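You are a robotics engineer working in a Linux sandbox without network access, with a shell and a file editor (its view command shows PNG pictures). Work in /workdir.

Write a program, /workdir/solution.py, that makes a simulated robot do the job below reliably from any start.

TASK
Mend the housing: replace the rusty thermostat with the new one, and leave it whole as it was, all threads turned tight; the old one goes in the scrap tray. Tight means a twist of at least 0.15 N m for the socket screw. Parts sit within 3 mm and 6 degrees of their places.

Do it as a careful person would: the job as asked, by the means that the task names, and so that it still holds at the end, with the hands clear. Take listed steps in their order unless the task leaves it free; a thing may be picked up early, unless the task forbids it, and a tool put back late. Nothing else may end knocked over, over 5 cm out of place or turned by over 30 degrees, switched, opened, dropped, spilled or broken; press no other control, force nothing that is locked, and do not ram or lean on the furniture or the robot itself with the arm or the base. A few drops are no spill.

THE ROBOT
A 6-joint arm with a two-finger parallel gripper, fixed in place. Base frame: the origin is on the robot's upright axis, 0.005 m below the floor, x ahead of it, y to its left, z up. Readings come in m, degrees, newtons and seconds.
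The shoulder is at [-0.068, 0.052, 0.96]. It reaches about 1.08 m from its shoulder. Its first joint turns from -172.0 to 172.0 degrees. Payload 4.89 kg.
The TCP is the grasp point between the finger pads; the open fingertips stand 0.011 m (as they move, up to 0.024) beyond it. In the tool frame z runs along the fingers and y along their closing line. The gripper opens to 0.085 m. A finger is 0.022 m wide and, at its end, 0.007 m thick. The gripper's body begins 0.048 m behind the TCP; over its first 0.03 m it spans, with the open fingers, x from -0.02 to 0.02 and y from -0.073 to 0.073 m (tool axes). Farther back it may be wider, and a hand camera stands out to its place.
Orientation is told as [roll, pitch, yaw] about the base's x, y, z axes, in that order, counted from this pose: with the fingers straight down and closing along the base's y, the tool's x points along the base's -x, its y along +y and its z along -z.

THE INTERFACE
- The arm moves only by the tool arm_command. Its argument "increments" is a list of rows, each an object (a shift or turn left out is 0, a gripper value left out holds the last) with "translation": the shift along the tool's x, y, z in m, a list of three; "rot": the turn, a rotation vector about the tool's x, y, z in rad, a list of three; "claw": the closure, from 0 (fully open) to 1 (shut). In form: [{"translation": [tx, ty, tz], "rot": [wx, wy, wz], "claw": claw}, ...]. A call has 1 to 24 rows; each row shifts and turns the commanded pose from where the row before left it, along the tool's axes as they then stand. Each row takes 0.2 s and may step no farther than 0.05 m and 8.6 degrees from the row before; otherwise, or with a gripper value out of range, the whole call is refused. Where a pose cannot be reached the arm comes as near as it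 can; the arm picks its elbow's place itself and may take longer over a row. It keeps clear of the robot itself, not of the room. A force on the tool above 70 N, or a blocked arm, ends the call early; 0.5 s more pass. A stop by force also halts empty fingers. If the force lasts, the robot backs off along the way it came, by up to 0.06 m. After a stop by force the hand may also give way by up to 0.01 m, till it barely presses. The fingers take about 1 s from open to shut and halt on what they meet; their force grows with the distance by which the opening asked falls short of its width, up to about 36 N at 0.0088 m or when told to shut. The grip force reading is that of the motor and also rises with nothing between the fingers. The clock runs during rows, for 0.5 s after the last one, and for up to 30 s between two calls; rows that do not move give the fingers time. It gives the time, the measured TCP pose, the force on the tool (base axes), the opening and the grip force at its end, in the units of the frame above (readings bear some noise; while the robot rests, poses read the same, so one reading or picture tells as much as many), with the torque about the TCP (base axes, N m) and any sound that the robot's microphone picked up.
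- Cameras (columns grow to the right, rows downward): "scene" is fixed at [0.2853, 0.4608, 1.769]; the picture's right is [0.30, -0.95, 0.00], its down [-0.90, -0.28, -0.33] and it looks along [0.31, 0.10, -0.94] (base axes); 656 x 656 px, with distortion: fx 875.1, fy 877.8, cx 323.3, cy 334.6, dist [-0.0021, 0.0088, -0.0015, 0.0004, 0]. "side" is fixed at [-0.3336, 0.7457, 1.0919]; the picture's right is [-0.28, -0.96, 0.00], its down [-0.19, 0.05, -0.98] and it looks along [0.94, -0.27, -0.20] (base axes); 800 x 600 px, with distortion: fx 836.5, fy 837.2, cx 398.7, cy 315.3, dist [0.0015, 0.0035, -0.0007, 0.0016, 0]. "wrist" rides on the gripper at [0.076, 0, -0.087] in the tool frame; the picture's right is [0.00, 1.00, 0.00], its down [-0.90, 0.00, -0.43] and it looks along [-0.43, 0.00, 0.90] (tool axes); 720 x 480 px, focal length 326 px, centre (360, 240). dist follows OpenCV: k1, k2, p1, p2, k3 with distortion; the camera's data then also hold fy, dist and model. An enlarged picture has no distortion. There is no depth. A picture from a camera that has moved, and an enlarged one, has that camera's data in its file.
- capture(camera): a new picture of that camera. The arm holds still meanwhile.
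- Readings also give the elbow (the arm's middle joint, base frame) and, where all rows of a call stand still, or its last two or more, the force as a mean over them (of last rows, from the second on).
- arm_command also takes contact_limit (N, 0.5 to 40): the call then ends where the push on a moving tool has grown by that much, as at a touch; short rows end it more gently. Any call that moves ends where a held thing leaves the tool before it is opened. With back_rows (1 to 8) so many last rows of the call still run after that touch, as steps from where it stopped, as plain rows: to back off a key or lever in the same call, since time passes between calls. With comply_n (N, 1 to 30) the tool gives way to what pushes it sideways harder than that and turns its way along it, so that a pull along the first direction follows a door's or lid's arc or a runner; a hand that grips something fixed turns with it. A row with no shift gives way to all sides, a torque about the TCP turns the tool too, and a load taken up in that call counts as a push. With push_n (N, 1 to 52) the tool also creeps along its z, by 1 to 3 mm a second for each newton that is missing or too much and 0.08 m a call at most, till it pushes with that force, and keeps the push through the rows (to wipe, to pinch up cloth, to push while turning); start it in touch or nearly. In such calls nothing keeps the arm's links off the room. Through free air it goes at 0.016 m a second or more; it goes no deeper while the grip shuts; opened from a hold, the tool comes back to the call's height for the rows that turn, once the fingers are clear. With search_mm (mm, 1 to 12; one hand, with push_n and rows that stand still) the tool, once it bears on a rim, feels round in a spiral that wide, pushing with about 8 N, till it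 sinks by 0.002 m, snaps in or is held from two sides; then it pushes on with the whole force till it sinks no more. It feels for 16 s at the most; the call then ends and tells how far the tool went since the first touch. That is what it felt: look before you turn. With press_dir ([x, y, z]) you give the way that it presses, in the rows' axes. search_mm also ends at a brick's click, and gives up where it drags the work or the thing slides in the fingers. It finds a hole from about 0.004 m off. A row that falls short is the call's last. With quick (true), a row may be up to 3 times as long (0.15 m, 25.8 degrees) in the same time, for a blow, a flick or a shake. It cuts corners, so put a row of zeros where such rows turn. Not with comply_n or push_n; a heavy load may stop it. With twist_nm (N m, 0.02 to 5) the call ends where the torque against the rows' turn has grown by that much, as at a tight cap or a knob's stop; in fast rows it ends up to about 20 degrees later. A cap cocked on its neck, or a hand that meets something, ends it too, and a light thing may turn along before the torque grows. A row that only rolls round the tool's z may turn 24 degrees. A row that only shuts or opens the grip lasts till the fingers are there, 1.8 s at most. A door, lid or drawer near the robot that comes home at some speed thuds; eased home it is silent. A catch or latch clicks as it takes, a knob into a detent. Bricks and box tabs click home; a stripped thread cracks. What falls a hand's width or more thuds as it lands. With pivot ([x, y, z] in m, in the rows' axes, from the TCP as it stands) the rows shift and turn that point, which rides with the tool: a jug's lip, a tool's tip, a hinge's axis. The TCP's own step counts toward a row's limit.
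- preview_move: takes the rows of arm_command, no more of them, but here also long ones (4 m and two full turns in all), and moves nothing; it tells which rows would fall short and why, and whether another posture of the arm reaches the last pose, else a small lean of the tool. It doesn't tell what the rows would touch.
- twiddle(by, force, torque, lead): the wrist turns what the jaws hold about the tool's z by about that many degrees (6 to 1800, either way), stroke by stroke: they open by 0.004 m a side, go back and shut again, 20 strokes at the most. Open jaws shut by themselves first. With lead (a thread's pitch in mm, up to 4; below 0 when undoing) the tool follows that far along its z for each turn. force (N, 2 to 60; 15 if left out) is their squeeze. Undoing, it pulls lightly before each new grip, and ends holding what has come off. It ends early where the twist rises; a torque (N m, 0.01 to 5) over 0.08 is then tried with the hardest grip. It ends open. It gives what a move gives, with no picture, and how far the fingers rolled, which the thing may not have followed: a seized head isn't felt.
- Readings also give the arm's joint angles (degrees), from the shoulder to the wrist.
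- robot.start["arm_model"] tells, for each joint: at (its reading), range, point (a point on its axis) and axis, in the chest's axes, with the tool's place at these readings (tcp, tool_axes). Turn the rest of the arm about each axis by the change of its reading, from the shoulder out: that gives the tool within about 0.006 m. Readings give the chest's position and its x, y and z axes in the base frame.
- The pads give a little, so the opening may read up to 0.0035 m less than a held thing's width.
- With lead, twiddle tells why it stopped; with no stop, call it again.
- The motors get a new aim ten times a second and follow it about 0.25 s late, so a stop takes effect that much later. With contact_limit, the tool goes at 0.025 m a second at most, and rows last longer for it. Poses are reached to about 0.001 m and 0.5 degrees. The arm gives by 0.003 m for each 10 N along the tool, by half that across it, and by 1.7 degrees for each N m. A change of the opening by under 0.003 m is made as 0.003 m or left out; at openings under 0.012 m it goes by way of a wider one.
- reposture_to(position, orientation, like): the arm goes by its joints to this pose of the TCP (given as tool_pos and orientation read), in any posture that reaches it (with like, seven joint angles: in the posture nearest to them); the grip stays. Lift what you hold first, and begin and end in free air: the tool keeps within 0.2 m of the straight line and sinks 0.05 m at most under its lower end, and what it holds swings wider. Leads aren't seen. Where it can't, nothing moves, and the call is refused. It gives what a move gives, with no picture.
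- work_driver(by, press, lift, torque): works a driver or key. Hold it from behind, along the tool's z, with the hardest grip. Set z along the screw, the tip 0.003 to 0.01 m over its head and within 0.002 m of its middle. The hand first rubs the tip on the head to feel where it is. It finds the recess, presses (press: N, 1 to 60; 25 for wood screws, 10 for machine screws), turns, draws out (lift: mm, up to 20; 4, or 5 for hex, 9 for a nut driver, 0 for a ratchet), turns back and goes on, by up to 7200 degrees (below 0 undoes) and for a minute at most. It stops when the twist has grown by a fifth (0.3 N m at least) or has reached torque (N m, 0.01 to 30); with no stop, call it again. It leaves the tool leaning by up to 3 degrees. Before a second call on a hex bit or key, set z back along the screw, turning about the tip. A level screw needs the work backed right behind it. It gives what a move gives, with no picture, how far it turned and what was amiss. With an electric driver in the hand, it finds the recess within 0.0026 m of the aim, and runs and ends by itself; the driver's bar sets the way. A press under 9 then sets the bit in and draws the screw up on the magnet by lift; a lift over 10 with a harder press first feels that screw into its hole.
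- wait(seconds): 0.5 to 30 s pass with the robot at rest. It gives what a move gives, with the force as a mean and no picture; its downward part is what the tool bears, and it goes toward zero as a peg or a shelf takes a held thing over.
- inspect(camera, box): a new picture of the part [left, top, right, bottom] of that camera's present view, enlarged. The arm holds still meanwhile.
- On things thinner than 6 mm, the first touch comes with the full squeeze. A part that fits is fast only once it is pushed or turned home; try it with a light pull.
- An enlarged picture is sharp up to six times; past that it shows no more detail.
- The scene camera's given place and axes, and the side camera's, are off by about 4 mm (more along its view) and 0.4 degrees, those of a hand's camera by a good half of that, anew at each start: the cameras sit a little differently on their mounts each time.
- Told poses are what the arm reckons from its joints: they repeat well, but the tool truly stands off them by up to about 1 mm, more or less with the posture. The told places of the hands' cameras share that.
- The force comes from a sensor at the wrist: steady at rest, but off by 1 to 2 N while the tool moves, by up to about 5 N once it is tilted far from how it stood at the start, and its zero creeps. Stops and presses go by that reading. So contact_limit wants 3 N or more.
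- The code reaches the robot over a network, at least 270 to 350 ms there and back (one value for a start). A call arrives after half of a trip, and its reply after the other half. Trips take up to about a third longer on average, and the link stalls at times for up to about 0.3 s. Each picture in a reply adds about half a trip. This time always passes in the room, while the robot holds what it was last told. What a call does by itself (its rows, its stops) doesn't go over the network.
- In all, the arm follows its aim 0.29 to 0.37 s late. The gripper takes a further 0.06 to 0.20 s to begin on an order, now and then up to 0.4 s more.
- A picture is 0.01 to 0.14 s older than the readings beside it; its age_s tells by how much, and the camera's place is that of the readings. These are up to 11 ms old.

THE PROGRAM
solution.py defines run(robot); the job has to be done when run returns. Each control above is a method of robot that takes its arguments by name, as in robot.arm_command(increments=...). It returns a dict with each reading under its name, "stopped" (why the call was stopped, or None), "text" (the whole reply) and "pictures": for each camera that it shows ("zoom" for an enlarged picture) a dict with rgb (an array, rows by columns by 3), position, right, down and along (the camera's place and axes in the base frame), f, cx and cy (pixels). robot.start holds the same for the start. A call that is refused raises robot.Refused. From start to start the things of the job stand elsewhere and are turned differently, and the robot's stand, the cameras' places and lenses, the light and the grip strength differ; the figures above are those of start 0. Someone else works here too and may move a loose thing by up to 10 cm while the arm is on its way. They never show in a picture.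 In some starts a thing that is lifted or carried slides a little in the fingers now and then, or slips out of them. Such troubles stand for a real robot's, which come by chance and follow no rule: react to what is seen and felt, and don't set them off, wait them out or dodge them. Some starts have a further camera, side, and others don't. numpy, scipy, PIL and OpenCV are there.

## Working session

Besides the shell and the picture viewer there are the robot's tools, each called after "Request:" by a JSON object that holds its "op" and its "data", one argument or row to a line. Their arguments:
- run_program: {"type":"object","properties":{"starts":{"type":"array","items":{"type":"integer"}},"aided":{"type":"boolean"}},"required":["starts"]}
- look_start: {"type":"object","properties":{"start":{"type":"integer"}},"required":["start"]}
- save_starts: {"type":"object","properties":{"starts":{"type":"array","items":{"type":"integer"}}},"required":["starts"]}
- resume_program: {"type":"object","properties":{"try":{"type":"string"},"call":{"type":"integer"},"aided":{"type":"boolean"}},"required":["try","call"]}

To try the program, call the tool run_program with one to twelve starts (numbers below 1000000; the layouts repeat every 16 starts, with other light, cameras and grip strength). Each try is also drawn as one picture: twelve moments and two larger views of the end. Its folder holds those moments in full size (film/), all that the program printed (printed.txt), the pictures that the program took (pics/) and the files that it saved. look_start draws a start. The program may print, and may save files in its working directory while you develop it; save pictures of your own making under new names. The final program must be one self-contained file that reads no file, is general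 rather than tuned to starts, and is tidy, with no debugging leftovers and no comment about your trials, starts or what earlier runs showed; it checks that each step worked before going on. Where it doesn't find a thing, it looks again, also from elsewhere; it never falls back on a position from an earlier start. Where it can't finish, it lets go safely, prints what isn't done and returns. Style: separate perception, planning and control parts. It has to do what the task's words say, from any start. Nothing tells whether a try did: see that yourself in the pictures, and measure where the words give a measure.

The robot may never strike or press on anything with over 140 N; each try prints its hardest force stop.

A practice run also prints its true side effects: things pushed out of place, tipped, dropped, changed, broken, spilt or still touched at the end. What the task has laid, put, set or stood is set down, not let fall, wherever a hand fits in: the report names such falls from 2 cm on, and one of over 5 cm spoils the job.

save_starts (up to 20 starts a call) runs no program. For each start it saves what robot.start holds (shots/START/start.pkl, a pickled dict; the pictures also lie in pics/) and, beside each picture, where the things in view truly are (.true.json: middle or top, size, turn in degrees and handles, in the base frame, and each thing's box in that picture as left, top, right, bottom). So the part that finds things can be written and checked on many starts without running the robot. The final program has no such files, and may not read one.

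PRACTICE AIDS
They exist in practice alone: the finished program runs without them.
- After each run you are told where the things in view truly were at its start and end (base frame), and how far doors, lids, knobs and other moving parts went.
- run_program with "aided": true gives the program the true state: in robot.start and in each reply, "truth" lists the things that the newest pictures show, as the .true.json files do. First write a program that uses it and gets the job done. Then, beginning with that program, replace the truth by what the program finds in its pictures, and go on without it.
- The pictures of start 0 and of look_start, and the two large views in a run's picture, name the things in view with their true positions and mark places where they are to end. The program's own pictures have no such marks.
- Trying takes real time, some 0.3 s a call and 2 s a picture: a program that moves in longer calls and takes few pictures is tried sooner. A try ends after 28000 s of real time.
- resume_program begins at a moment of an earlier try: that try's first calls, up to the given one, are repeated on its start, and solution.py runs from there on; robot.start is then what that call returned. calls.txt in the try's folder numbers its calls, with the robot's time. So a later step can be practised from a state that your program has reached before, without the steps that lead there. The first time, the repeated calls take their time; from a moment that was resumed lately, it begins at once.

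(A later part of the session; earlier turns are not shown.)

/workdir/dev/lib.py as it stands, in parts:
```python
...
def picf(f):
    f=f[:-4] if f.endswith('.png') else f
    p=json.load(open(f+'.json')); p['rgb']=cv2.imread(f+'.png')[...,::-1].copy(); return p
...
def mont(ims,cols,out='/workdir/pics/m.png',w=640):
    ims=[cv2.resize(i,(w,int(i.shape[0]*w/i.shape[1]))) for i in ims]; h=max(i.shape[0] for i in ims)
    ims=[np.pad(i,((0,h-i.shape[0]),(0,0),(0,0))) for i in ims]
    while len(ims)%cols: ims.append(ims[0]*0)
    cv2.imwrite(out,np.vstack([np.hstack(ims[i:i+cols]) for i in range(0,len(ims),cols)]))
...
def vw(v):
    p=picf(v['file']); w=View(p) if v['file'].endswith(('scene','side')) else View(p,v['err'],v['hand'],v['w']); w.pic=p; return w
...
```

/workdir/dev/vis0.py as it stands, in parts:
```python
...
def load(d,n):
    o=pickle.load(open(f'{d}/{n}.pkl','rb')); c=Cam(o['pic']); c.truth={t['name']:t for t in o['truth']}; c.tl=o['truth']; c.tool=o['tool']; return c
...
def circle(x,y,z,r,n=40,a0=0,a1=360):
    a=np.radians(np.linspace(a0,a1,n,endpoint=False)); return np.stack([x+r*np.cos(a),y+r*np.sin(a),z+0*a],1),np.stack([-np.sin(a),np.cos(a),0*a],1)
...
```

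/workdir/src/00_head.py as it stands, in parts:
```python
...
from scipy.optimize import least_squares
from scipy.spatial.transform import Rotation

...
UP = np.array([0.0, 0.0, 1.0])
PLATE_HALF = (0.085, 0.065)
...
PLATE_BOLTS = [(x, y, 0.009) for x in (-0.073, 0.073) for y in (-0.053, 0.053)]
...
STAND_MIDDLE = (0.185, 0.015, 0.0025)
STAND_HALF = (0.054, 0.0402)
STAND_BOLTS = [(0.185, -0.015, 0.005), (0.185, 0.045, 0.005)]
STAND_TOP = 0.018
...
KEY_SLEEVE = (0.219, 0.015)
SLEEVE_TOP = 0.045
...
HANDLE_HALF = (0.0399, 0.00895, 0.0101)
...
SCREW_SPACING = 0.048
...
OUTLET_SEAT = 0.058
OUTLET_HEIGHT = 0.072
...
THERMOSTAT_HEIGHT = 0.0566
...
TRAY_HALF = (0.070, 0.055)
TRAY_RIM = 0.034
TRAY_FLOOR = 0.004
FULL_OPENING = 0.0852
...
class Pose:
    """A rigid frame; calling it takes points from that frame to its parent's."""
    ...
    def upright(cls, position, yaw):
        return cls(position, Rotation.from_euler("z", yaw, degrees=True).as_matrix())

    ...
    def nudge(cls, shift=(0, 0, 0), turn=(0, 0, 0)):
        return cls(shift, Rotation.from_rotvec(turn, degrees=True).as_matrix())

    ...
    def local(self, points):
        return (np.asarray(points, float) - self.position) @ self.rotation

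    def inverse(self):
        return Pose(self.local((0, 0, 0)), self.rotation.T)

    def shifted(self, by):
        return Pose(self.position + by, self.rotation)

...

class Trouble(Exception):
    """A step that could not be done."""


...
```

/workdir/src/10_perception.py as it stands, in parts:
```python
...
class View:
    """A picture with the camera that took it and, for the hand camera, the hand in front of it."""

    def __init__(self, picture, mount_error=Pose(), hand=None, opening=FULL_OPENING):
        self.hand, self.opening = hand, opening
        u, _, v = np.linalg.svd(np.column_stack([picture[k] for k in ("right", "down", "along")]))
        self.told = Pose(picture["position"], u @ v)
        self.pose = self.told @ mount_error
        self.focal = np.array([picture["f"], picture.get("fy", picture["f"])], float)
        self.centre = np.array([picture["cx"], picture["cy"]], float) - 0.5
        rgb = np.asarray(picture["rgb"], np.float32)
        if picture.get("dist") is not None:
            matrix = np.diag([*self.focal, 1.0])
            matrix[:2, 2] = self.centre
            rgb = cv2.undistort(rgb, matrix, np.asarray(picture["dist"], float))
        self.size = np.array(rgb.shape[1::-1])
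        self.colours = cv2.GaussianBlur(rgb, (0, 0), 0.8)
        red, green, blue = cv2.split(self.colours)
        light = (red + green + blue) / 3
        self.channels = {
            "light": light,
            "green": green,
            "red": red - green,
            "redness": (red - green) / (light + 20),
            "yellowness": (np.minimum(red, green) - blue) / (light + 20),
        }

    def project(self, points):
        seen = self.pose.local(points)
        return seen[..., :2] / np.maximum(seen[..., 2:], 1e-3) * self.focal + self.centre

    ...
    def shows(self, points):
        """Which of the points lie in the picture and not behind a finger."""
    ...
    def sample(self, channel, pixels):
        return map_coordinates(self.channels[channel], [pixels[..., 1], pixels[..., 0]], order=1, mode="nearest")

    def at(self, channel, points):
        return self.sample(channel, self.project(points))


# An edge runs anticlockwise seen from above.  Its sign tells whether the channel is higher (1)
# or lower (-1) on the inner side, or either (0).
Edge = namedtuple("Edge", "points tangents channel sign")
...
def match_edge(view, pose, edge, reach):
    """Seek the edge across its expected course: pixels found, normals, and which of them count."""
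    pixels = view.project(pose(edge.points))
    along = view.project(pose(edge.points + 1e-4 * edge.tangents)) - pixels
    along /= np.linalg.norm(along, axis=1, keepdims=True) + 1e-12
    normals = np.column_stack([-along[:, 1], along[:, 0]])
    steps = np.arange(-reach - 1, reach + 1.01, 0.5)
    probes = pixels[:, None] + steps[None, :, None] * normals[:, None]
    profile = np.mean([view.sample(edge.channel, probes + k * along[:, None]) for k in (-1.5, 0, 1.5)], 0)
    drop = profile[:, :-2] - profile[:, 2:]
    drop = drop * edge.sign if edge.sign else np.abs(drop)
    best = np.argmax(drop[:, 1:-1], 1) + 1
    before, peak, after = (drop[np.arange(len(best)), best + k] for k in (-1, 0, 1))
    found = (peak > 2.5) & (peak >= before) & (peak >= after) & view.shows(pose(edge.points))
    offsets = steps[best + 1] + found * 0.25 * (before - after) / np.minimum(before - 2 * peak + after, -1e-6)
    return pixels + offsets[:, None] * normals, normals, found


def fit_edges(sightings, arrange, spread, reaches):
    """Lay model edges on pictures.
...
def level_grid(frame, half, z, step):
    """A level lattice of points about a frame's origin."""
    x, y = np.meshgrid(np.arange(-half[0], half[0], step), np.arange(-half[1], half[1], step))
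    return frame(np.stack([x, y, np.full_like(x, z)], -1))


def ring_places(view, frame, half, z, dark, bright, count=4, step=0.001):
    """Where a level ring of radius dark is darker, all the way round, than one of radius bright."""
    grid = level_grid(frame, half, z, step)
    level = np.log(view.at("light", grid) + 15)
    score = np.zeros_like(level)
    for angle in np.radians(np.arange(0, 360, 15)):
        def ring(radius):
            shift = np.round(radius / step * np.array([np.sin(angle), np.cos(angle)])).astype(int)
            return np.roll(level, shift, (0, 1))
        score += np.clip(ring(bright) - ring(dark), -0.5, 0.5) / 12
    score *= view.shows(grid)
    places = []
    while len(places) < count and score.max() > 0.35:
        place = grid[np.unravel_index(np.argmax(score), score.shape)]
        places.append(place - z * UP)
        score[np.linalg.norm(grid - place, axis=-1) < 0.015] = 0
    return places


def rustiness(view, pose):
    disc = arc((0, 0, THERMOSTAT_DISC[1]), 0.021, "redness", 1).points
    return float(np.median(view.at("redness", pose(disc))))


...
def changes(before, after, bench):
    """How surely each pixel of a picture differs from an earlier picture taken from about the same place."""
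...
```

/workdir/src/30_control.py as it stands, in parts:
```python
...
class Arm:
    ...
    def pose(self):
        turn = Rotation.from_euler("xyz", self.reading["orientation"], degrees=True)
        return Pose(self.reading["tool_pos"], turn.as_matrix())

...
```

View /workdir/pics/m.png

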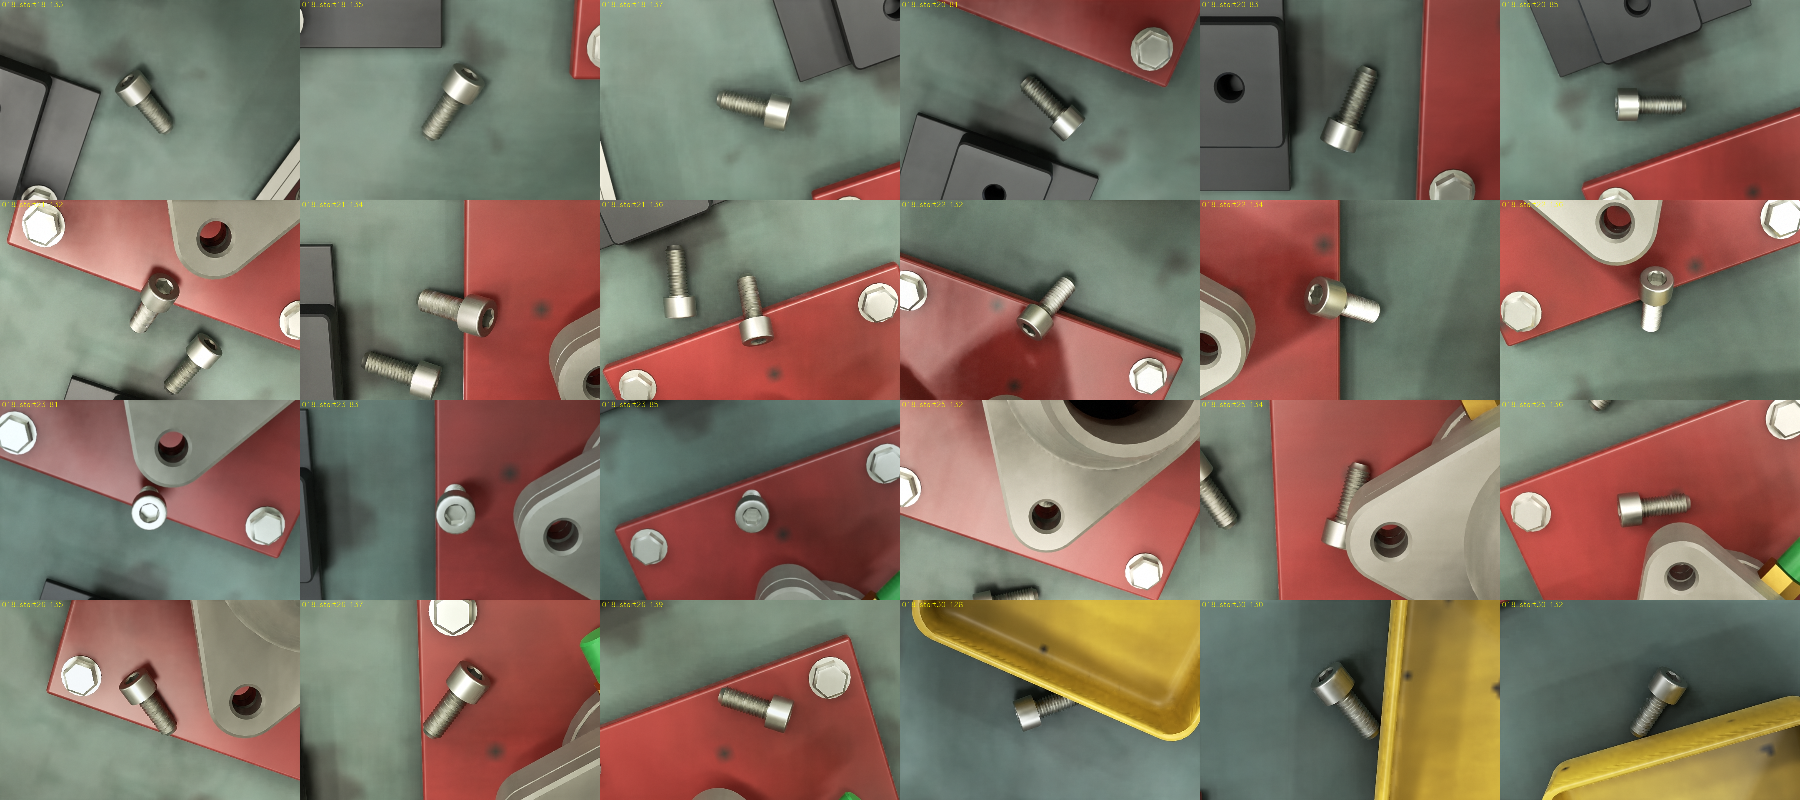

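View /workdir/pics/m2.png

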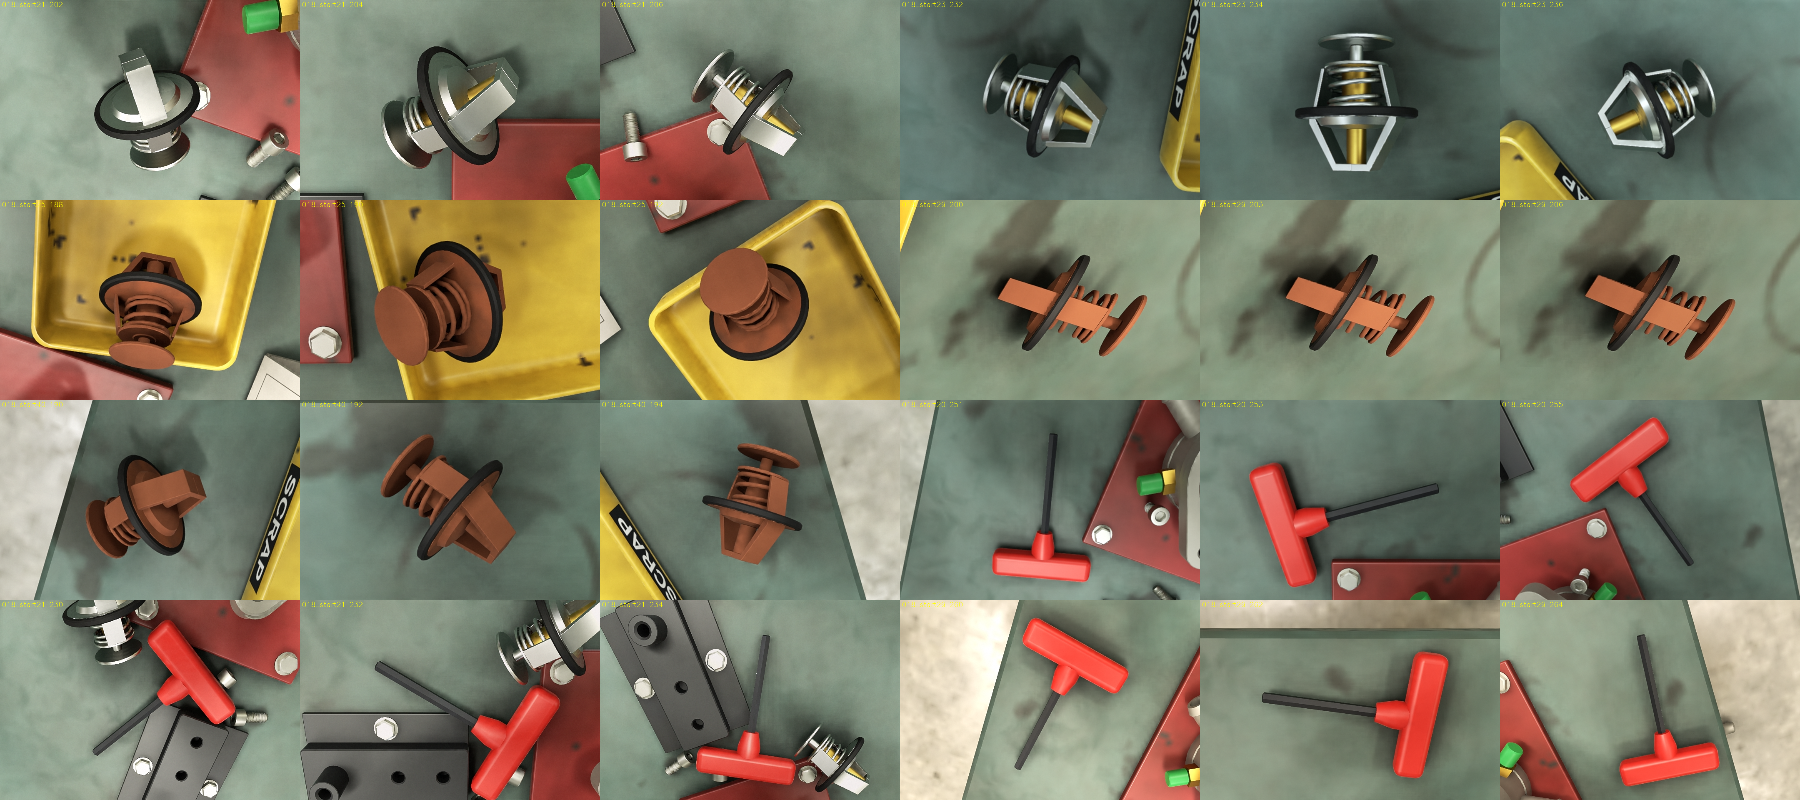

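```bash
cd /workdir && cp -r src src_v2 && python3 - <<'EOF'
p='/workdir/src/00_head.py'
s=open(p).read()
s=s.replace("from scipy.spatial.transform import Rotation","from scipy.spatial import ConvexHull\nfrom scipy.spatial.transform import Rotation")
s=s.replace('''class Trouble(Exception):''','''def drum(*profile, middle=(0, 0)):
    """A convex solid that is round about an upright; its profile is given as pairs of height and radius."""
    return ConvexHull([(middle[0] + radius * np.cos(angle), middle[1] + radius * np.sin(angle), z)
                       for z, radius in profile for angle in np.radians(np.arange(0, 360, 15))])


def block(*profile, middle=(0, 0)):
    """A convex solid of level rectangles, each given by its height and its half sides."""
    return ConvexHull([(middle[0] + i * x, middle[1] + j * y, z) for z, x, y in profile for i in (1, -1) for j in (1, -1)])


def flange(low, high):
    ears = [drum((low, 0.012), (high, 0.012), middle=(x, 0)) for x in (SCREW_SPACING, -SCREW_SPACING)]
    return ConvexHull(np.concatenate([solid.points for solid in (drum((low, 0.036), (high, 0.036)), *ears)]))


SCREW_SOLIDS = [drum((0, 0.0033), (0.001, 0.004), (0.02, 0.004)), drum((0.02, 0.0065), (0.0272, 0.0065), (0.028, 0.0058))]
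THERMOSTAT_SOLIDS = [drum((0, 0.017), (0.002, 0.017)), drum((0.011, 0.0115), (0.029, 0.0115)),
                     drum((0.029, 0.026), (0.0305, 0.0275), (0.0325, 0.0275), (0.034, 0.026)),
                     block((0.034, 0.0225, 0.006), (THERMOSTAT_HEIGHT, 0.009, 0.006))]
KEY_SOLIDS = [drum((0, 0.0032), (0.072, 0.0032)), drum((0.072, 0.006), (0.09, 0.009)),
              block((0.09, 0.0365, 0.0055), (0.0935, *HANDLE_HALF[:2]), (0.1065, *HANDLE_HALF[:2]), (0.11, 0.0365, 0.0055))]
OUTLET_SOLIDS = [flange(0, 0.012), drum((0.013, 0.031), (0.024, 0.029), (0.036, 0.017)),
                 drum((0.036, 0.017), (OUTLET_HEIGHT, 0.017))]


class Trouble(Exception):''')
open(p,'w').write(s)

p='/workdir/src/10_perception.py'
s=open(p).read()
s=s.replace('''    def __init__(self, picture, mount_error=Pose(), hand=None, opening=FULL_OPENING):''','''    def __init__(self, picture, mount_error=Pose(), hand=None, opening=FULL_OPENING, shrink=1):''')
s=s.replace('''picture.get("fy", picture["f"])], float)
        self.centre = np.array([picture["cx"], picture["cy"]], float) - 0.5
        rgb = np.asarray(picture["rgb"], np.float32)
''','''picture.get("fy", picture["f"])], float) / shrink
        self.centre = np.array([picture["cx"], picture["cy"]], float) / shrink - 0.5
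        rgb = cv2.resize(np.asarray(picture["rgb"], np.float32), None, None, 1 / shrink, 1 / shrink, cv2.INTER_AREA)
''')
s=s.replace('''# or lower (-1) on the inner side, or either (0).''','''# or lower (-1) on the inner side, or either (0); in that case it may name several channels.''')
s=s.replace('''    profile = np.mean([view.sample(edge.channel, probes + k * along[:, None]) for k in (-1.5, 0, 1.5)], 0)
    drop = profile[:, :-2] - profile[:, 2:]
    drop = drop * edge.sign if edge.sign else np.abs(drop)
''','''    probes = np.array([probes + k * along[:, None] for k in (-1.5, 0, 1.5)])
    profiles = np.array([view.sample(channel, probes).mean(0) for channel in edge.channel.split()])
    drops = profiles[..., :-2] - profiles[..., 2:]
    drop = drops[0] * edge.sign if edge.sign else np.linalg.norm(drops, axis=0)
''')
s+='''
def outline_edges(solids, eye, count=72):
    """The outlines of some convex solids as the eye sees them, less what they hide of each other."""
    turn = Rotation.align_vectors([UP], [eye])[0]
    spacing = np.ptp(corners_of(solids)[:, 2]) * 3 / count
    points, tangents = [], []
    for solid in solids:
        seen = turn.apply(solid.points - eye)
        order = cv2.convexHull((seen[:, :2] / -seen[:, 2:]).astype(np.float32), returnPoints=False)[:, 0]
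        order = np.append(order, order[0])
        run = np.append(0, np.cumsum(np.linalg.norm(np.diff(seen[order, :2], axis=0), axis=1)))
        before, middle, after = (
            np.column_stack([np.interp(np.arange(0, run[-1], spacing) + k * spacing, run, values, period=run[-1])
                             for values in solid.points[order].T]) for k in (-0.3, 0, 0.3))
        free = np.ones(len(middle), bool)
        for other in solids:
            if other is not solid:
                depth = middle @ other.equations[:, :3].T + other.equations[:, 3] - 0.0002
                slope = (eye - middle) @ other.equations[:, :3].T
                crossing = -depth / (slope + 1e-12)
                free &= np.where(slope < 0, crossing, 0).max(1) > np.where(slope < 0, 1, crossing).min(1)
        points.append(middle[free])
        tangents.append((after - before)[free] / spacing)
    return [Edge(np.concatenate(points), np.concatenate(tangents), "light red", 0)]


def edge_maps(view):
    """For each of twelve directions across, how well each pixel lies near an edge of the picture."""
    level = np.log(view.colours + 25)
    dx, dy = (cv2.Sobel(level, -1, *order) / 8 for order in ((1, 0), (0, 1)))
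    doubled = ((dx + 1j * dy) ** 2).sum(-1)
    strength = np.clip(np.sqrt(np.abs(doubled)) / 0.08, 0, 1)
    maps = [strength * np.cos(np.angle(doubled) / 2 - angle) ** 8 for angle in np.arange(12) * np.pi / 12]
    maps = np.array([cv2.GaussianBlur(cv2.dilate(each.astype(np.float32), np.ones((3, 3))), (0, 0), 1) for each in maps])
    return maps - 0.5 * maps.mean(0)


def find_fallen(views, solids, near, rolls):
    """The pose of a thing whose middle is near a point, however it lies, from views on several sides."""
    size = np.ptp(corners_of(solids)[:, 2])
    middle = Pose(size / 2 * UP)
    lattice = np.arange(-0.03, 0.03, size / 20)
    centres = near + np.stack(np.meshgrid(lattice, lattice, lattice), -1).reshape(-1, 3)
    pad = 100
    maps = [np.pad(edge_maps(view), ((0, 0), (pad, pad), (pad, pad))) for view in views]
    cells = [np.clip(np.round(view.project(centres)), 0, view.size - 1).astype(int) for view in views]

    def likeness(view, pose, layers):
        edge, = outline_edges(solids, pose.local(view.pose.position), 48)
        pixels = view.project(pose(edge.points))
        along = view.project(pose(edge.points + 1e-4 * edge.tangents)) - pixels
        ways = np.round(np.arctan2(along[:, 1], along[:, 0]) * 12 / np.pi + 6).astype(int) % 12
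        shifts = np.clip(np.round(pixels - view.project(near)).astype(int) + pad, 0, 2 * pad)
        return sum(layers[way, y:y + view.size[1], x:x + view.size[0]] for way, (x, y) in zip(ways, shifts)) / (len(ways) + 8)

    guesses = []
    for tilt in range(0, 181, 15):
        for bearing in np.linspace(0, 360, round(24 * np.sin(np.radians(tilt))) or 1, endpoint=False):
            for roll in rolls:
                turned = Pose(rotation=Rotation.from_euler("ZYZ", (bearing, tilt, roll), degrees=True).as_matrix()) @ middle.inverse()
                score = sum(likeness(view, turned.shifted(near), layers)[cell[:, 1], cell[:, 0]]
                            for view, layers, cell in zip(views, maps, cells))
                guesses.append((score.max(), turned.shifted(centres[score.argmax()])))

    def refined(pose, reaches):
        sightings = [(view, outline_edges(solids, pose.local(view.pose.position))) for view in views]
        return fit_edges(sightings, lambda change: pose @ middle @ Pose.nudge(change[:3], change[3:]) @ middle.inverse(),
                         (0.003,) * 3 + (8,) * 3, reaches)

    guesses.sort(key=lambda guess: -guess[0])
    return max((refined(refined(pose, (5, 3)).pose, (3, 2)) for _, pose in guesses[:20]), key=lambda fit: fit.support)

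'''
open(p,'w').write(s)
p='/workdir/src/00_head.py'
s=open(p).read()
s=s.replace('''def flange(low, high):''','''def corners_of(solids):
    return np.concatenate([solid.points for solid in solids])


def flange(low, high):''')
s=s.replace("ConvexHull(np.concatenate([solid.points for solid in (drum((low, 0.036), (high, 0.036)), *ears)]))","ConvexHull(corners_of([drum((low, 0.036), (high, 0.036)), *ears]))")
open(p,'w').write(s)
EOF
nproc
cat > dev/t_fall.py <<'EOF'
import os; os.environ['OMP_NUM_THREADS']=os.environ['OPENBLAS_NUM_THREADS']='1'
exec(open('/workdir/dev/lib.py').read())
cv2.setNumThreads(1)
from multiprocessing import Pool
D=drops()
def sol(n): return SCREW_SOLIDS if 'screw' in n else KEY_SOLIDS if 'key' in n else OUTLET_SOLIDS if 'outlet' in n else THERMOSTAT_SOLIDS
def one(i):
    d=D[i]; S=sol(d['name']); size=np.ptp(corners_of(S)[:,2]); c=d['H'](d['c']); t=time.time()
    vs=[]
    for v in d['close']:
        p=picf(v['file']); px=np.linalg.norm(np.array(p['position'])-c)/p['f']
        vs.append(View(p,v['err'],v['hand'],v['w'],shrink=max(1,round((size/100+0.00025)/px))))
    rng=np.random.default_rng(i)
    f=find_fallen(vs,S,c+rng.uniform(-.015,.015,3),(0,) if S is SCREW_SOLIDS else range(0,180,15))
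    e=d['H'].local(f.pose(size/2*UP))-d['c']
    ims=[]
    for v in d['close']:
        w=vw(v); im=w.pic['rgb'][...,::-1].copy()
        for q in w.project(f.pose(outline_edges(S,f.pose.local(w.pose.position),150)[0].points)): cv2.circle(im,tuple(np.round(q).astype(int)),2,(0,255,255),-1)
        cv2.putText(im,str(i),(5,40),0,1.4,(0,255,255),2); ims.append(im)
    return f"{i} {d['name'][:9]} e={np.linalg.norm(e)*1000:.1f} tilt {f.pose.tilt:.0f}/{d['tilt']:.0f} s={f.support:.2f} {time.time()-t:.0f}s",ims
ids=[int(a) for a in sys.argv[1:]] or [i for i,d in enumerate(D) if d['close']]
with Pool(os.cpu_count()) as P: R=P.map(one,ids,1)
print(' | '.join(r[0] for r in R))
pickle.dump(dict(zip(ids,[r[1] for r in R])),open('/tmp/fall.pkl','wb'))
EOF
time python3 dev/t_fall.py
```

```text
2
0 right scr e=4.1 tilt 15/0 s=0.74 3s | 1 left scre e=6.7 tilt 75/81 s=0.66 3s | 2 outlet e=2.3 tilt 3/0 s=0.75 15s | 4 right scr e=1.8 tilt 84/81 s=0.73 3s | 5 left scre e=2.8 tilt 10/0 s=0.82 3s | 6 rusty the e=6.7 tilt 5/0 s=0.78 15s | 7 hex key e=3.7 tilt 88/90 s=0.97 10s | 8 right scr e=4.1 tilt 69/81 s=0.68 3s | 9 left scre e=31.3 tilt 76/56 s=0.75 3s | 10 outlet e=1.6 tilt 2/0 s=0.71 16s | 11 new therm e=0.4 tilt 72/71 s=0.72 15s | 12 hex key e=1.1 tilt 81/82 s=0.91 9s | 13 right scr e=8.6 tilt 170/0 s=0.65 3s | 14 left scre e=9.5 tilt 6/56 s=0.70 3s | 15 outlet e=2.9 tilt 3/0 s=0.78 15s | 17 new therm e=1.4 tilt 68/71 s=0.73 14s | 19 right scr e=3.5 tilt 16/0 s=0.83 2s | 20 left scre e=0.6 tilt 1/0 s=0.75 2s | 21 outlet e=3.2 tilt 3/0 s=0.80 15s | 22 new therm e=1.7 tilt 73/71 s=0.66 14s | 23 hex key e=1.8 tilt 180/180 s=0.86 9s | 24 right scr e=1.6 tilt 83/81 s=0.70 2s | 25 left scre e=10.2 tilt 88/81 s=0.44 2s | 26 rusty the e=0.7 tilt 131/132 s=0.88 12s | 27 new therm e=5.4 tilt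 26/0 s=0.70 14s | 29 right scr e=4.0 tilt 16/0 s=0.72 2s | 30 left scre e=2.6 tilt 76/81 s=0.79 2s | 31 new therm e=0.8 tilt 72/71 s=0.70 12s | 32 hex key e=0.5 tilt 98/98 s=0.85 9s | 33 right scr e=1.6 tilt 76/81 s=0.78 3s | 34 rusty the e=2.2 tilt 129/127 s=0.75 15s | 36 hex key e=0.7 tilt 91/90 s=0.92 9s | 37 right scr e=4.2 tilt 14/0 s=0.91 3s | 38 left scre e=1.2 tilt 82/81 s=0.64 3s | 39 rusty the e=29.9 tilt 7/0 s=0.80 17s | 40 hex key e=2.2 tilt 95/90 s=0.96 10s | 41 right scr e=3.6 tilt 70/81 s=0.56 2s | 42 left scre e=34.9 tilt 76/81 s=0.68 2s | 43 outlet e=2.4 tilt 3/0 s=0.75 15s | 44 rusty the e=1.0 tilt 73/71 s=0.83 13s | 45 new therm e=6.5 tilt 26/0 s=0.69 13s
real	2m54.474s
user	5m16.596s
sys	0m0.907s
```

```bash
cd /workdir && cat > dev/showfall.py <<'EOF'
exec(open('/workdir/dev/lib.py').read())
R=pickle.load(open('/tmp/fall.pkl','rb'))
mont([im[40:440,140:580] for i in sys.argv[1:] for im in R[int(i)]],6,w=300)
EOF
python3 dev/showfall.py 1 8 14 19 11 27 21 7
```

```text
(no output)
```

View /workdir/pics/m.png

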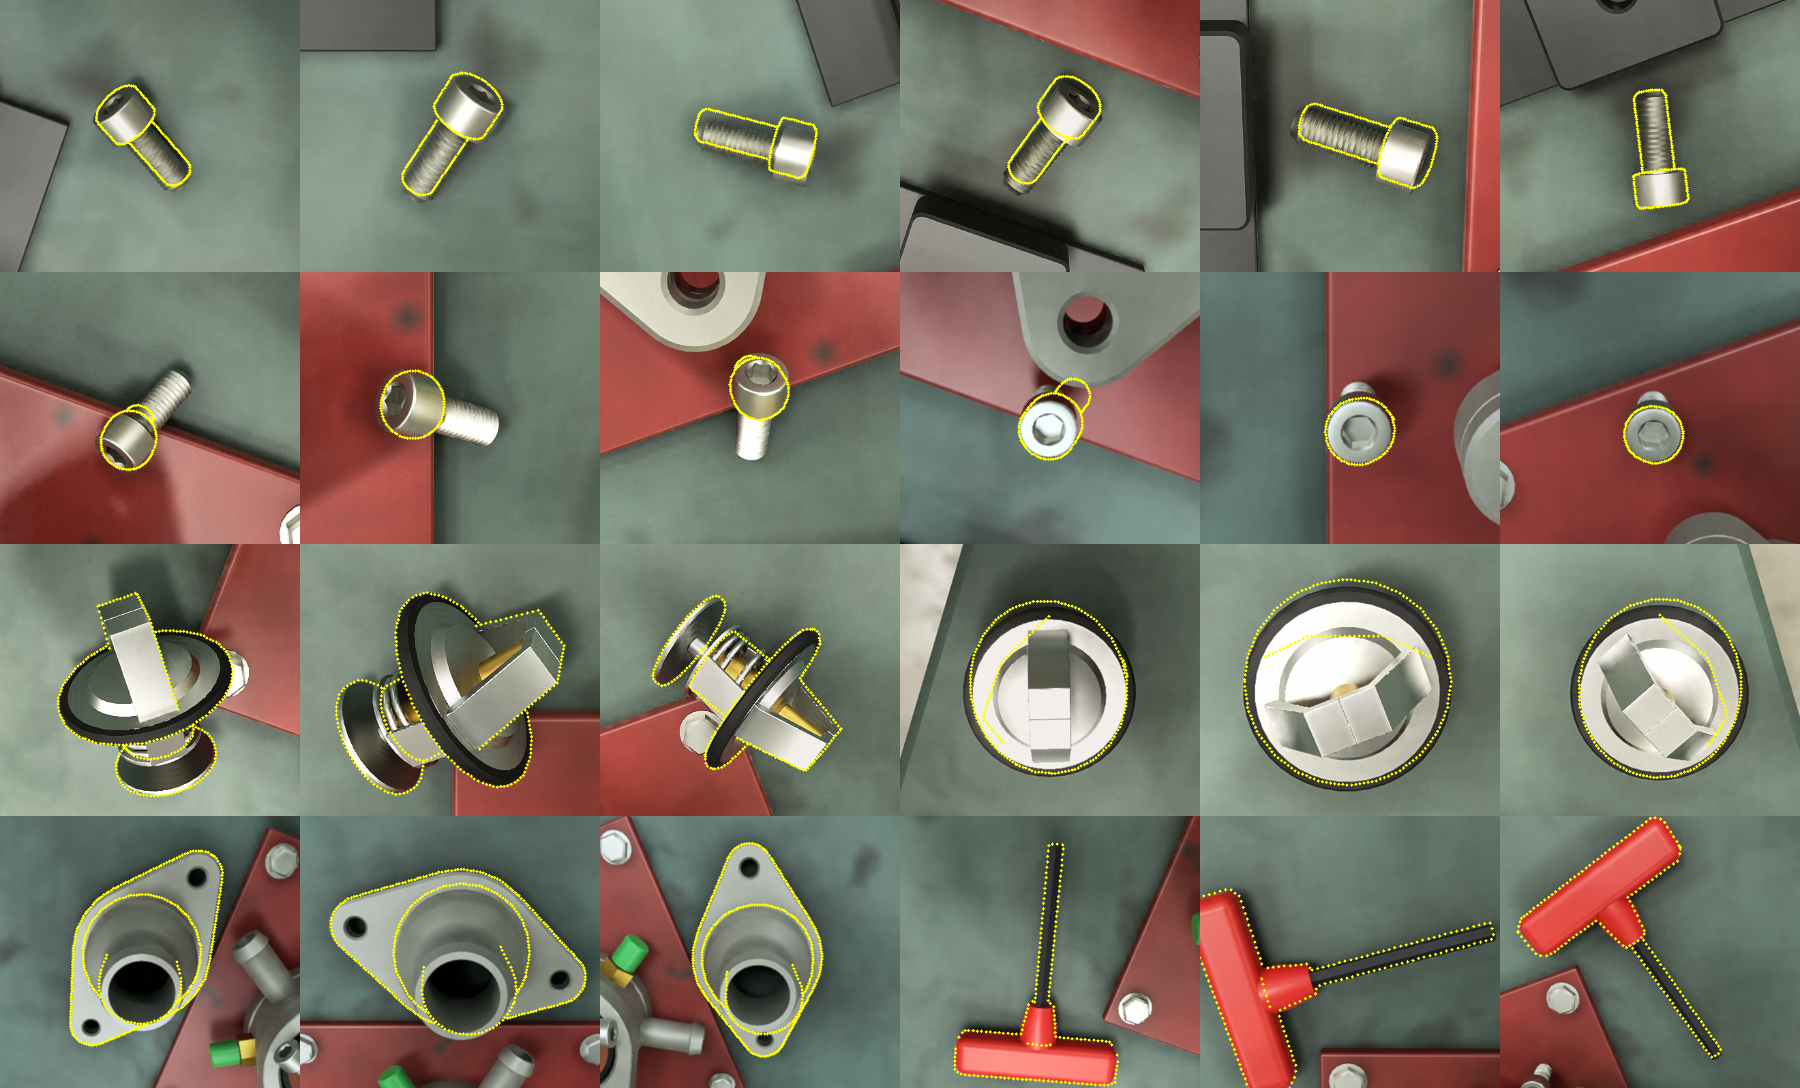

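```bash
cd /workdir && python3 - <<'EOF'
exec(open('/workdir/dev/lib.py').read())
D=drops(); d=D[21]
def rod(az,r0,r1,z,rad):
    return ConvexHull(Pose.upright((0,0,0),az)(block((z-rad,(r1-r0)/2,rad),(z+rad,(r1-r0)/2,rad),middle=((r0+r1)/2,0)).points))
S=[block((0,*PLATE_HALF),(0.008,*PLATE_HALF)),flange(0.048,0.058),rod(90,0.03,0.068,0.028,0.015),rod(-120,0.03,0.068,0.028,0.008),rod(-60,0.03,0.06,0.028,0.008),
 block((0,0.054,0.04),(0.003,0.054,0.04),middle=STAND_MIDDLE),block((0,0.054,0.02),(0.018,0.054,0.02),middle=STAND_MIDDLE),drum((0.018,0.008),(0.045,0.008),middle=KEY_SLEEVE)]
ims=[]
for v in d['after']:
    w=vw(v); k=3; im=cv2.resize(w.pic['rgb'][...,::-1],None,None,k,k,cv2.INTER_CUBIC); H=v['H']
    allp=[]
    for s in S:
        p=(w.project(H(s.points))+0.5)*k; allp.append(p)
        cv2.polylines(im,[cv2.convexHull(p.astype(np.int32))],True,(0,255,255),1)
    p=np.concatenate(allp); lo=np.maximum(p.min(0)-20,0).astype(int); hi=(p.max(0)+20).astype(int)
    ims.append(im[lo[1]:hi[1],lo[0]:hi[0]])
mont(ims,1,w=1000)
EOF
```

```text
(no output)
```

View /workdir/pics/m.png

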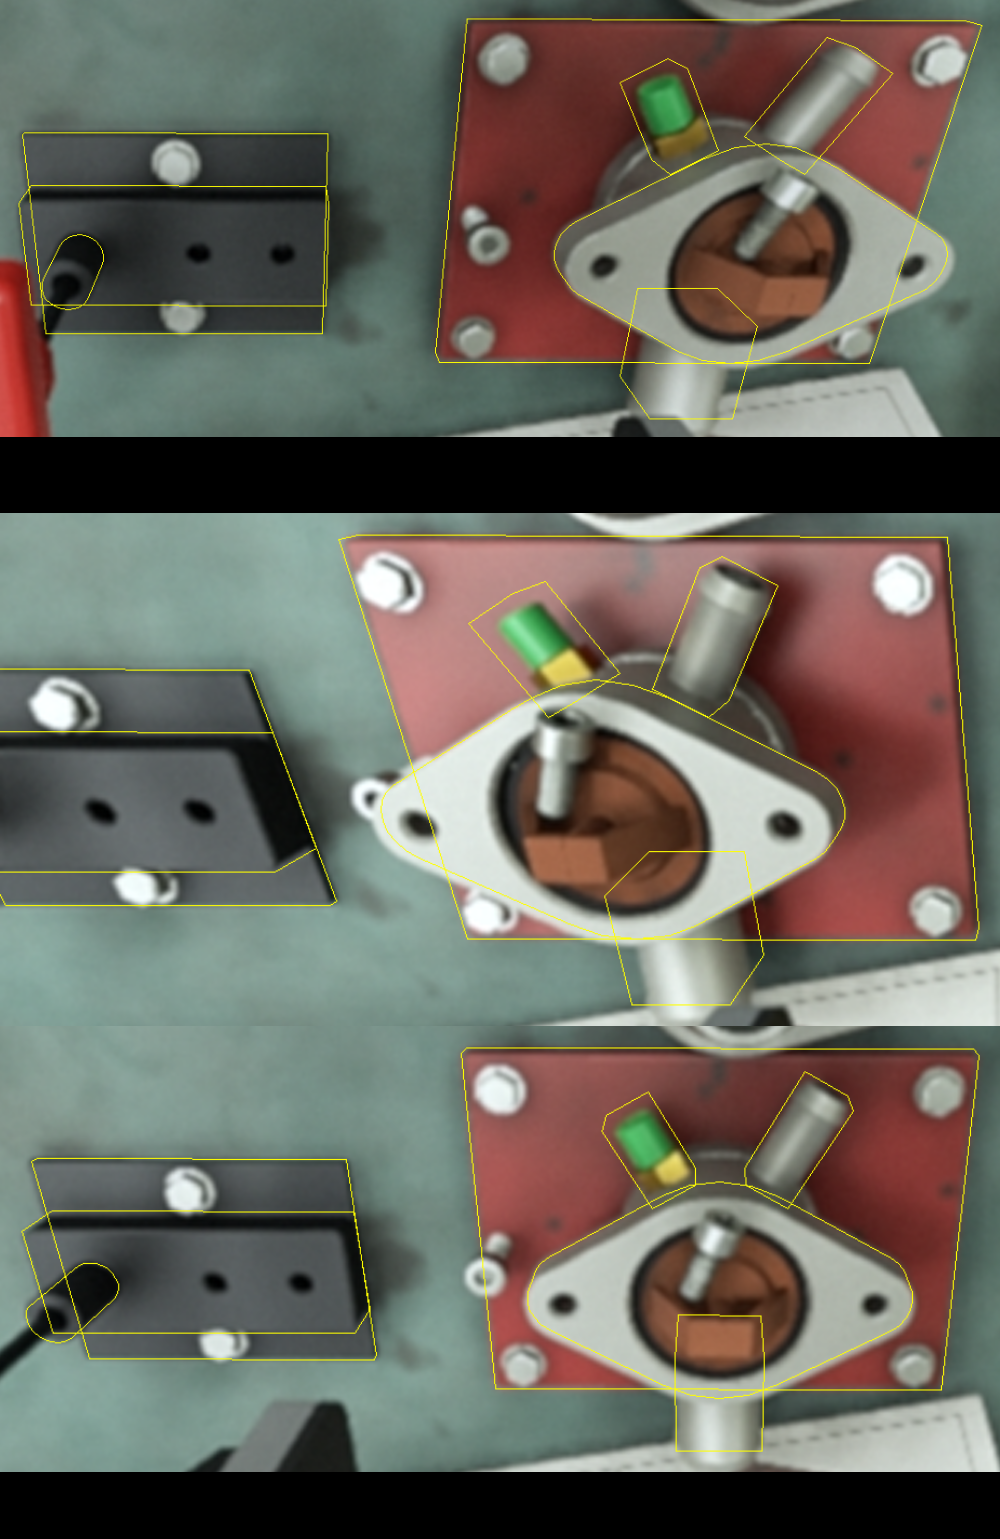

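```bash
cd /workdir && python3 - <<'EOF'
p='/workdir/src/00_head.py'
s=open(p).read()
s=s.replace('''SCREW_SOLIDS = [''','''def pipe(bearing, length, radius):
    along = block((0.028 - radius, length / 2, radius), (0.028 + radius, length / 2, radius), middle=(length / 2, 0))
    return ConvexHull(Pose.upright((0, 0, 0), bearing)(along.points))


SCREW_SOLIDS = [''')
s=s.replace('''                 drum((0.036, 0.017), (OUTLET_HEIGHT, 0.017))]
''','''                 drum((0.036, 0.016), (0.066, 0.017), (OUTLET_HEIGHT, 0.016))]
FIXED_SOLIDS = [block((0, *PLATE_HALF), (0.008, *PLATE_HALF)), flange(0.048, OUTLET_SEAT),
                pipe(90, 0.09, 0.016), pipe(-60, 0.06, 0.008), pipe(-120, 0.068, 0.008),
                block((0, *STAND_HALF), (0.003, *STAND_HALF), middle=STAND_MIDDLE),
                block((0, 0.054, 0.02), (STAND_TOP, 0.054, 0.02), middle=STAND_MIDDLE),
                drum((0, 0.008), (SLEEVE_TOP, 0.008), middle=KEY_SLEEVE),
                *(drum((0, 0.007), (bolt[2] + 0.004, 0.007), middle=bolt) for bolt in PLATE_BOLTS + STAND_BOLTS)]
TRAY_SOLIDS = [block((0, *TRAY_HALF), (TRAY_FLOOR, *TRAY_HALF)),
               *(block((0, 0.004, 0.055), (TRAY_RIM, 0.004, 0.055), middle=(x, 0)) for x in (0.067, -0.067)),
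               *(block((0, 0.07, 0.004), (TRAY_RIM, 0.07, 0.004), middle=(0, y)) for y in (0.052, -0.052))]
LEAFLET_FOOT = 0.07
LEAFLET_SOLIDS = [block((0, 0.6, 0.2), (rise + 0.01, 0.6, 0.2), middle=(0, 0.2 + rise)) for rise in np.arange(0, 0.27, 0.01)]
''')
open(p,'w').write(s)

p='/workdir/src/10_perception.py'
s=open(p).read()
s=s.replace('''
def outline_edges(''','''
def changed_places(earlier, later, housing, size, count=5):
    """Where two rounds of pictures show that a thing of some size has come or gone, the likeliest first."""
    grid = np.array([level_grid(housing, (0.45, 0.27), z, 0.003) for z in np.arange(0.006, 0.1, 0.01)])
    total, seen = 0.0, 0.5
    for before, after in zip(earlier, later):
        after.channels["change"] = np.sqrt(cv2.GaussianBlur(changes(before, after, housing.position[2]), (0, 0), 200 * size))
        shown = after.shows(grid)
        total, seen = total + shown * after.at("change", grid), seen + shown
    return peaks(grid, total / seen - 0.5 * housing.local(grid)[..., 2], 0.15, 0.02 + size / 2, count)


def outline_edges(''',1)
old=s[s.index("    score *= view.shows(grid)\n"):s.index("def rustiness")]
s=s.replace(old,'''    return [place - z * UP for place in peaks(grid, score * view.shows(grid), 0.35, 0.015, count)]


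''')
s=s.replace('''def ring_places(''','''def peaks(grid, score, least, apart, count):
    """The points of a lattice with the highest scores, no two of them close together."""
    places = []
    while len(places) < count and score.max() > least:
        places.append(grid[np.unravel_index(np.argmax(score), score.shape)])
        score = score * (np.linalg.norm((grid - places[-1]) * (1, 1, 0.4), axis=-1) > apart)
    return places


def ring_places(''')
open(p,'w').write(s)
EOF
cat > dev/t_chg.py <<'EOF'
import os; os.environ['OMP_NUM_THREADS']=os.environ['OPENBLAS_NUM_THREADS']='1'
exec(open('/workdir/dev/lib.py').read())
cv2.setNumThreads(1)
from multiprocessing import Pool
D=drops()
def one(i):
    d=D[i]; n=d['name']; size=0.028 if 'screw' in n else 0.11 if 'key' in n else 0.072 if 'outlet' in n else 0.0566
    P=changed_places([vw(v) for v in d['before']],[vw(v) for v in d['after']],d['H'],size)
    E=[(d['H'].local(p)-d['c'])*1000 for p in P]
    if not E: return f'{i} {n[:7]} none'
    k=int(np.argmin([np.abs(e).max() for e in E]))
    return f"{i} {n[:7]} #{k}/{len(P)} {np.abs(E[k][:2]).max():.0f},{E[k][2]:.0f}"
with Pool(2) as P: print(' | '.join(P.map(one,range(len(D)))))
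EOF
time python3 dev/t_chg.py; grep -h '"leaflet"' -A14 shots/0/pics/*scene*.true.json | tr -d ' \n' | cut -c1-400
```

```text
0 right s #0/5 1,4 | 1 left sc #1/5 6,1 | 2 outlet #0/1 258,-88 | 3 hex key #1/5 36,-3 | 4 right s #0/5 6,1 | 5 left sc #0/5 1,4 | 6 rusty t #0/5 6,-6 | 7 hex key #0/5 35,-3 | 8 right s #0/5 9,2 | 9 left sc #0/5 4,-3 | 10 outlet #0/5 51,-27 | 11 new the #0/5 2,-18 | 12 hex key #4/5 34,-3 | 13 right s #0/5 1,3 | 14 left sc #0/5 3,-5 | 15 outlet #0/5 3,-31 | 16 rusty t #1/5 8,-20 | 17 new the #1/5 21,-20 | 18 hex key #2/5 46,6 | 19 right s #0/5 4,14 | 20 left sc #0/5 2,11 | 21 outlet #0/5 4,-30 | 22 new the #1/5 12,-19 | 23 hex key #0/5 31,-49 | 24 right s #0/5 5,1 | 25 left sc #0/5 110,53 | 26 rusty t #0/5 8,-12 | 27 new the #0/5 6,-23 | 28 hex key #0/5 39,-15 | 29 right s #0/5 3,4 | 30 left sc #0/5 2,-7 | 31 new the #0/5 7,-19 | 32 hex key #0/5 34,-1 | 33 right s #0/5 3,1 | 34 rusty t #1/5 2,-18 | 35 new the #1/5 6,-19 | 36 hex key #3/5 35,-3 | 37 right s #0/5 7,5 | 38 left sc #0/5 4,1 | 39 rusty t #1/5 11,-22 | 40 hex key #1/5 41,-2 | 41 right s #0/5 11,-0 | 42 left sc #0/5 4,-0 | 43 outlet #0/5 3,-30 | 44 rusty t #1/5 3,-20 | 45 new the #0/5 3,-23
real	0m23.770s
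user	0m38.126s
sys	0m4.924s
```

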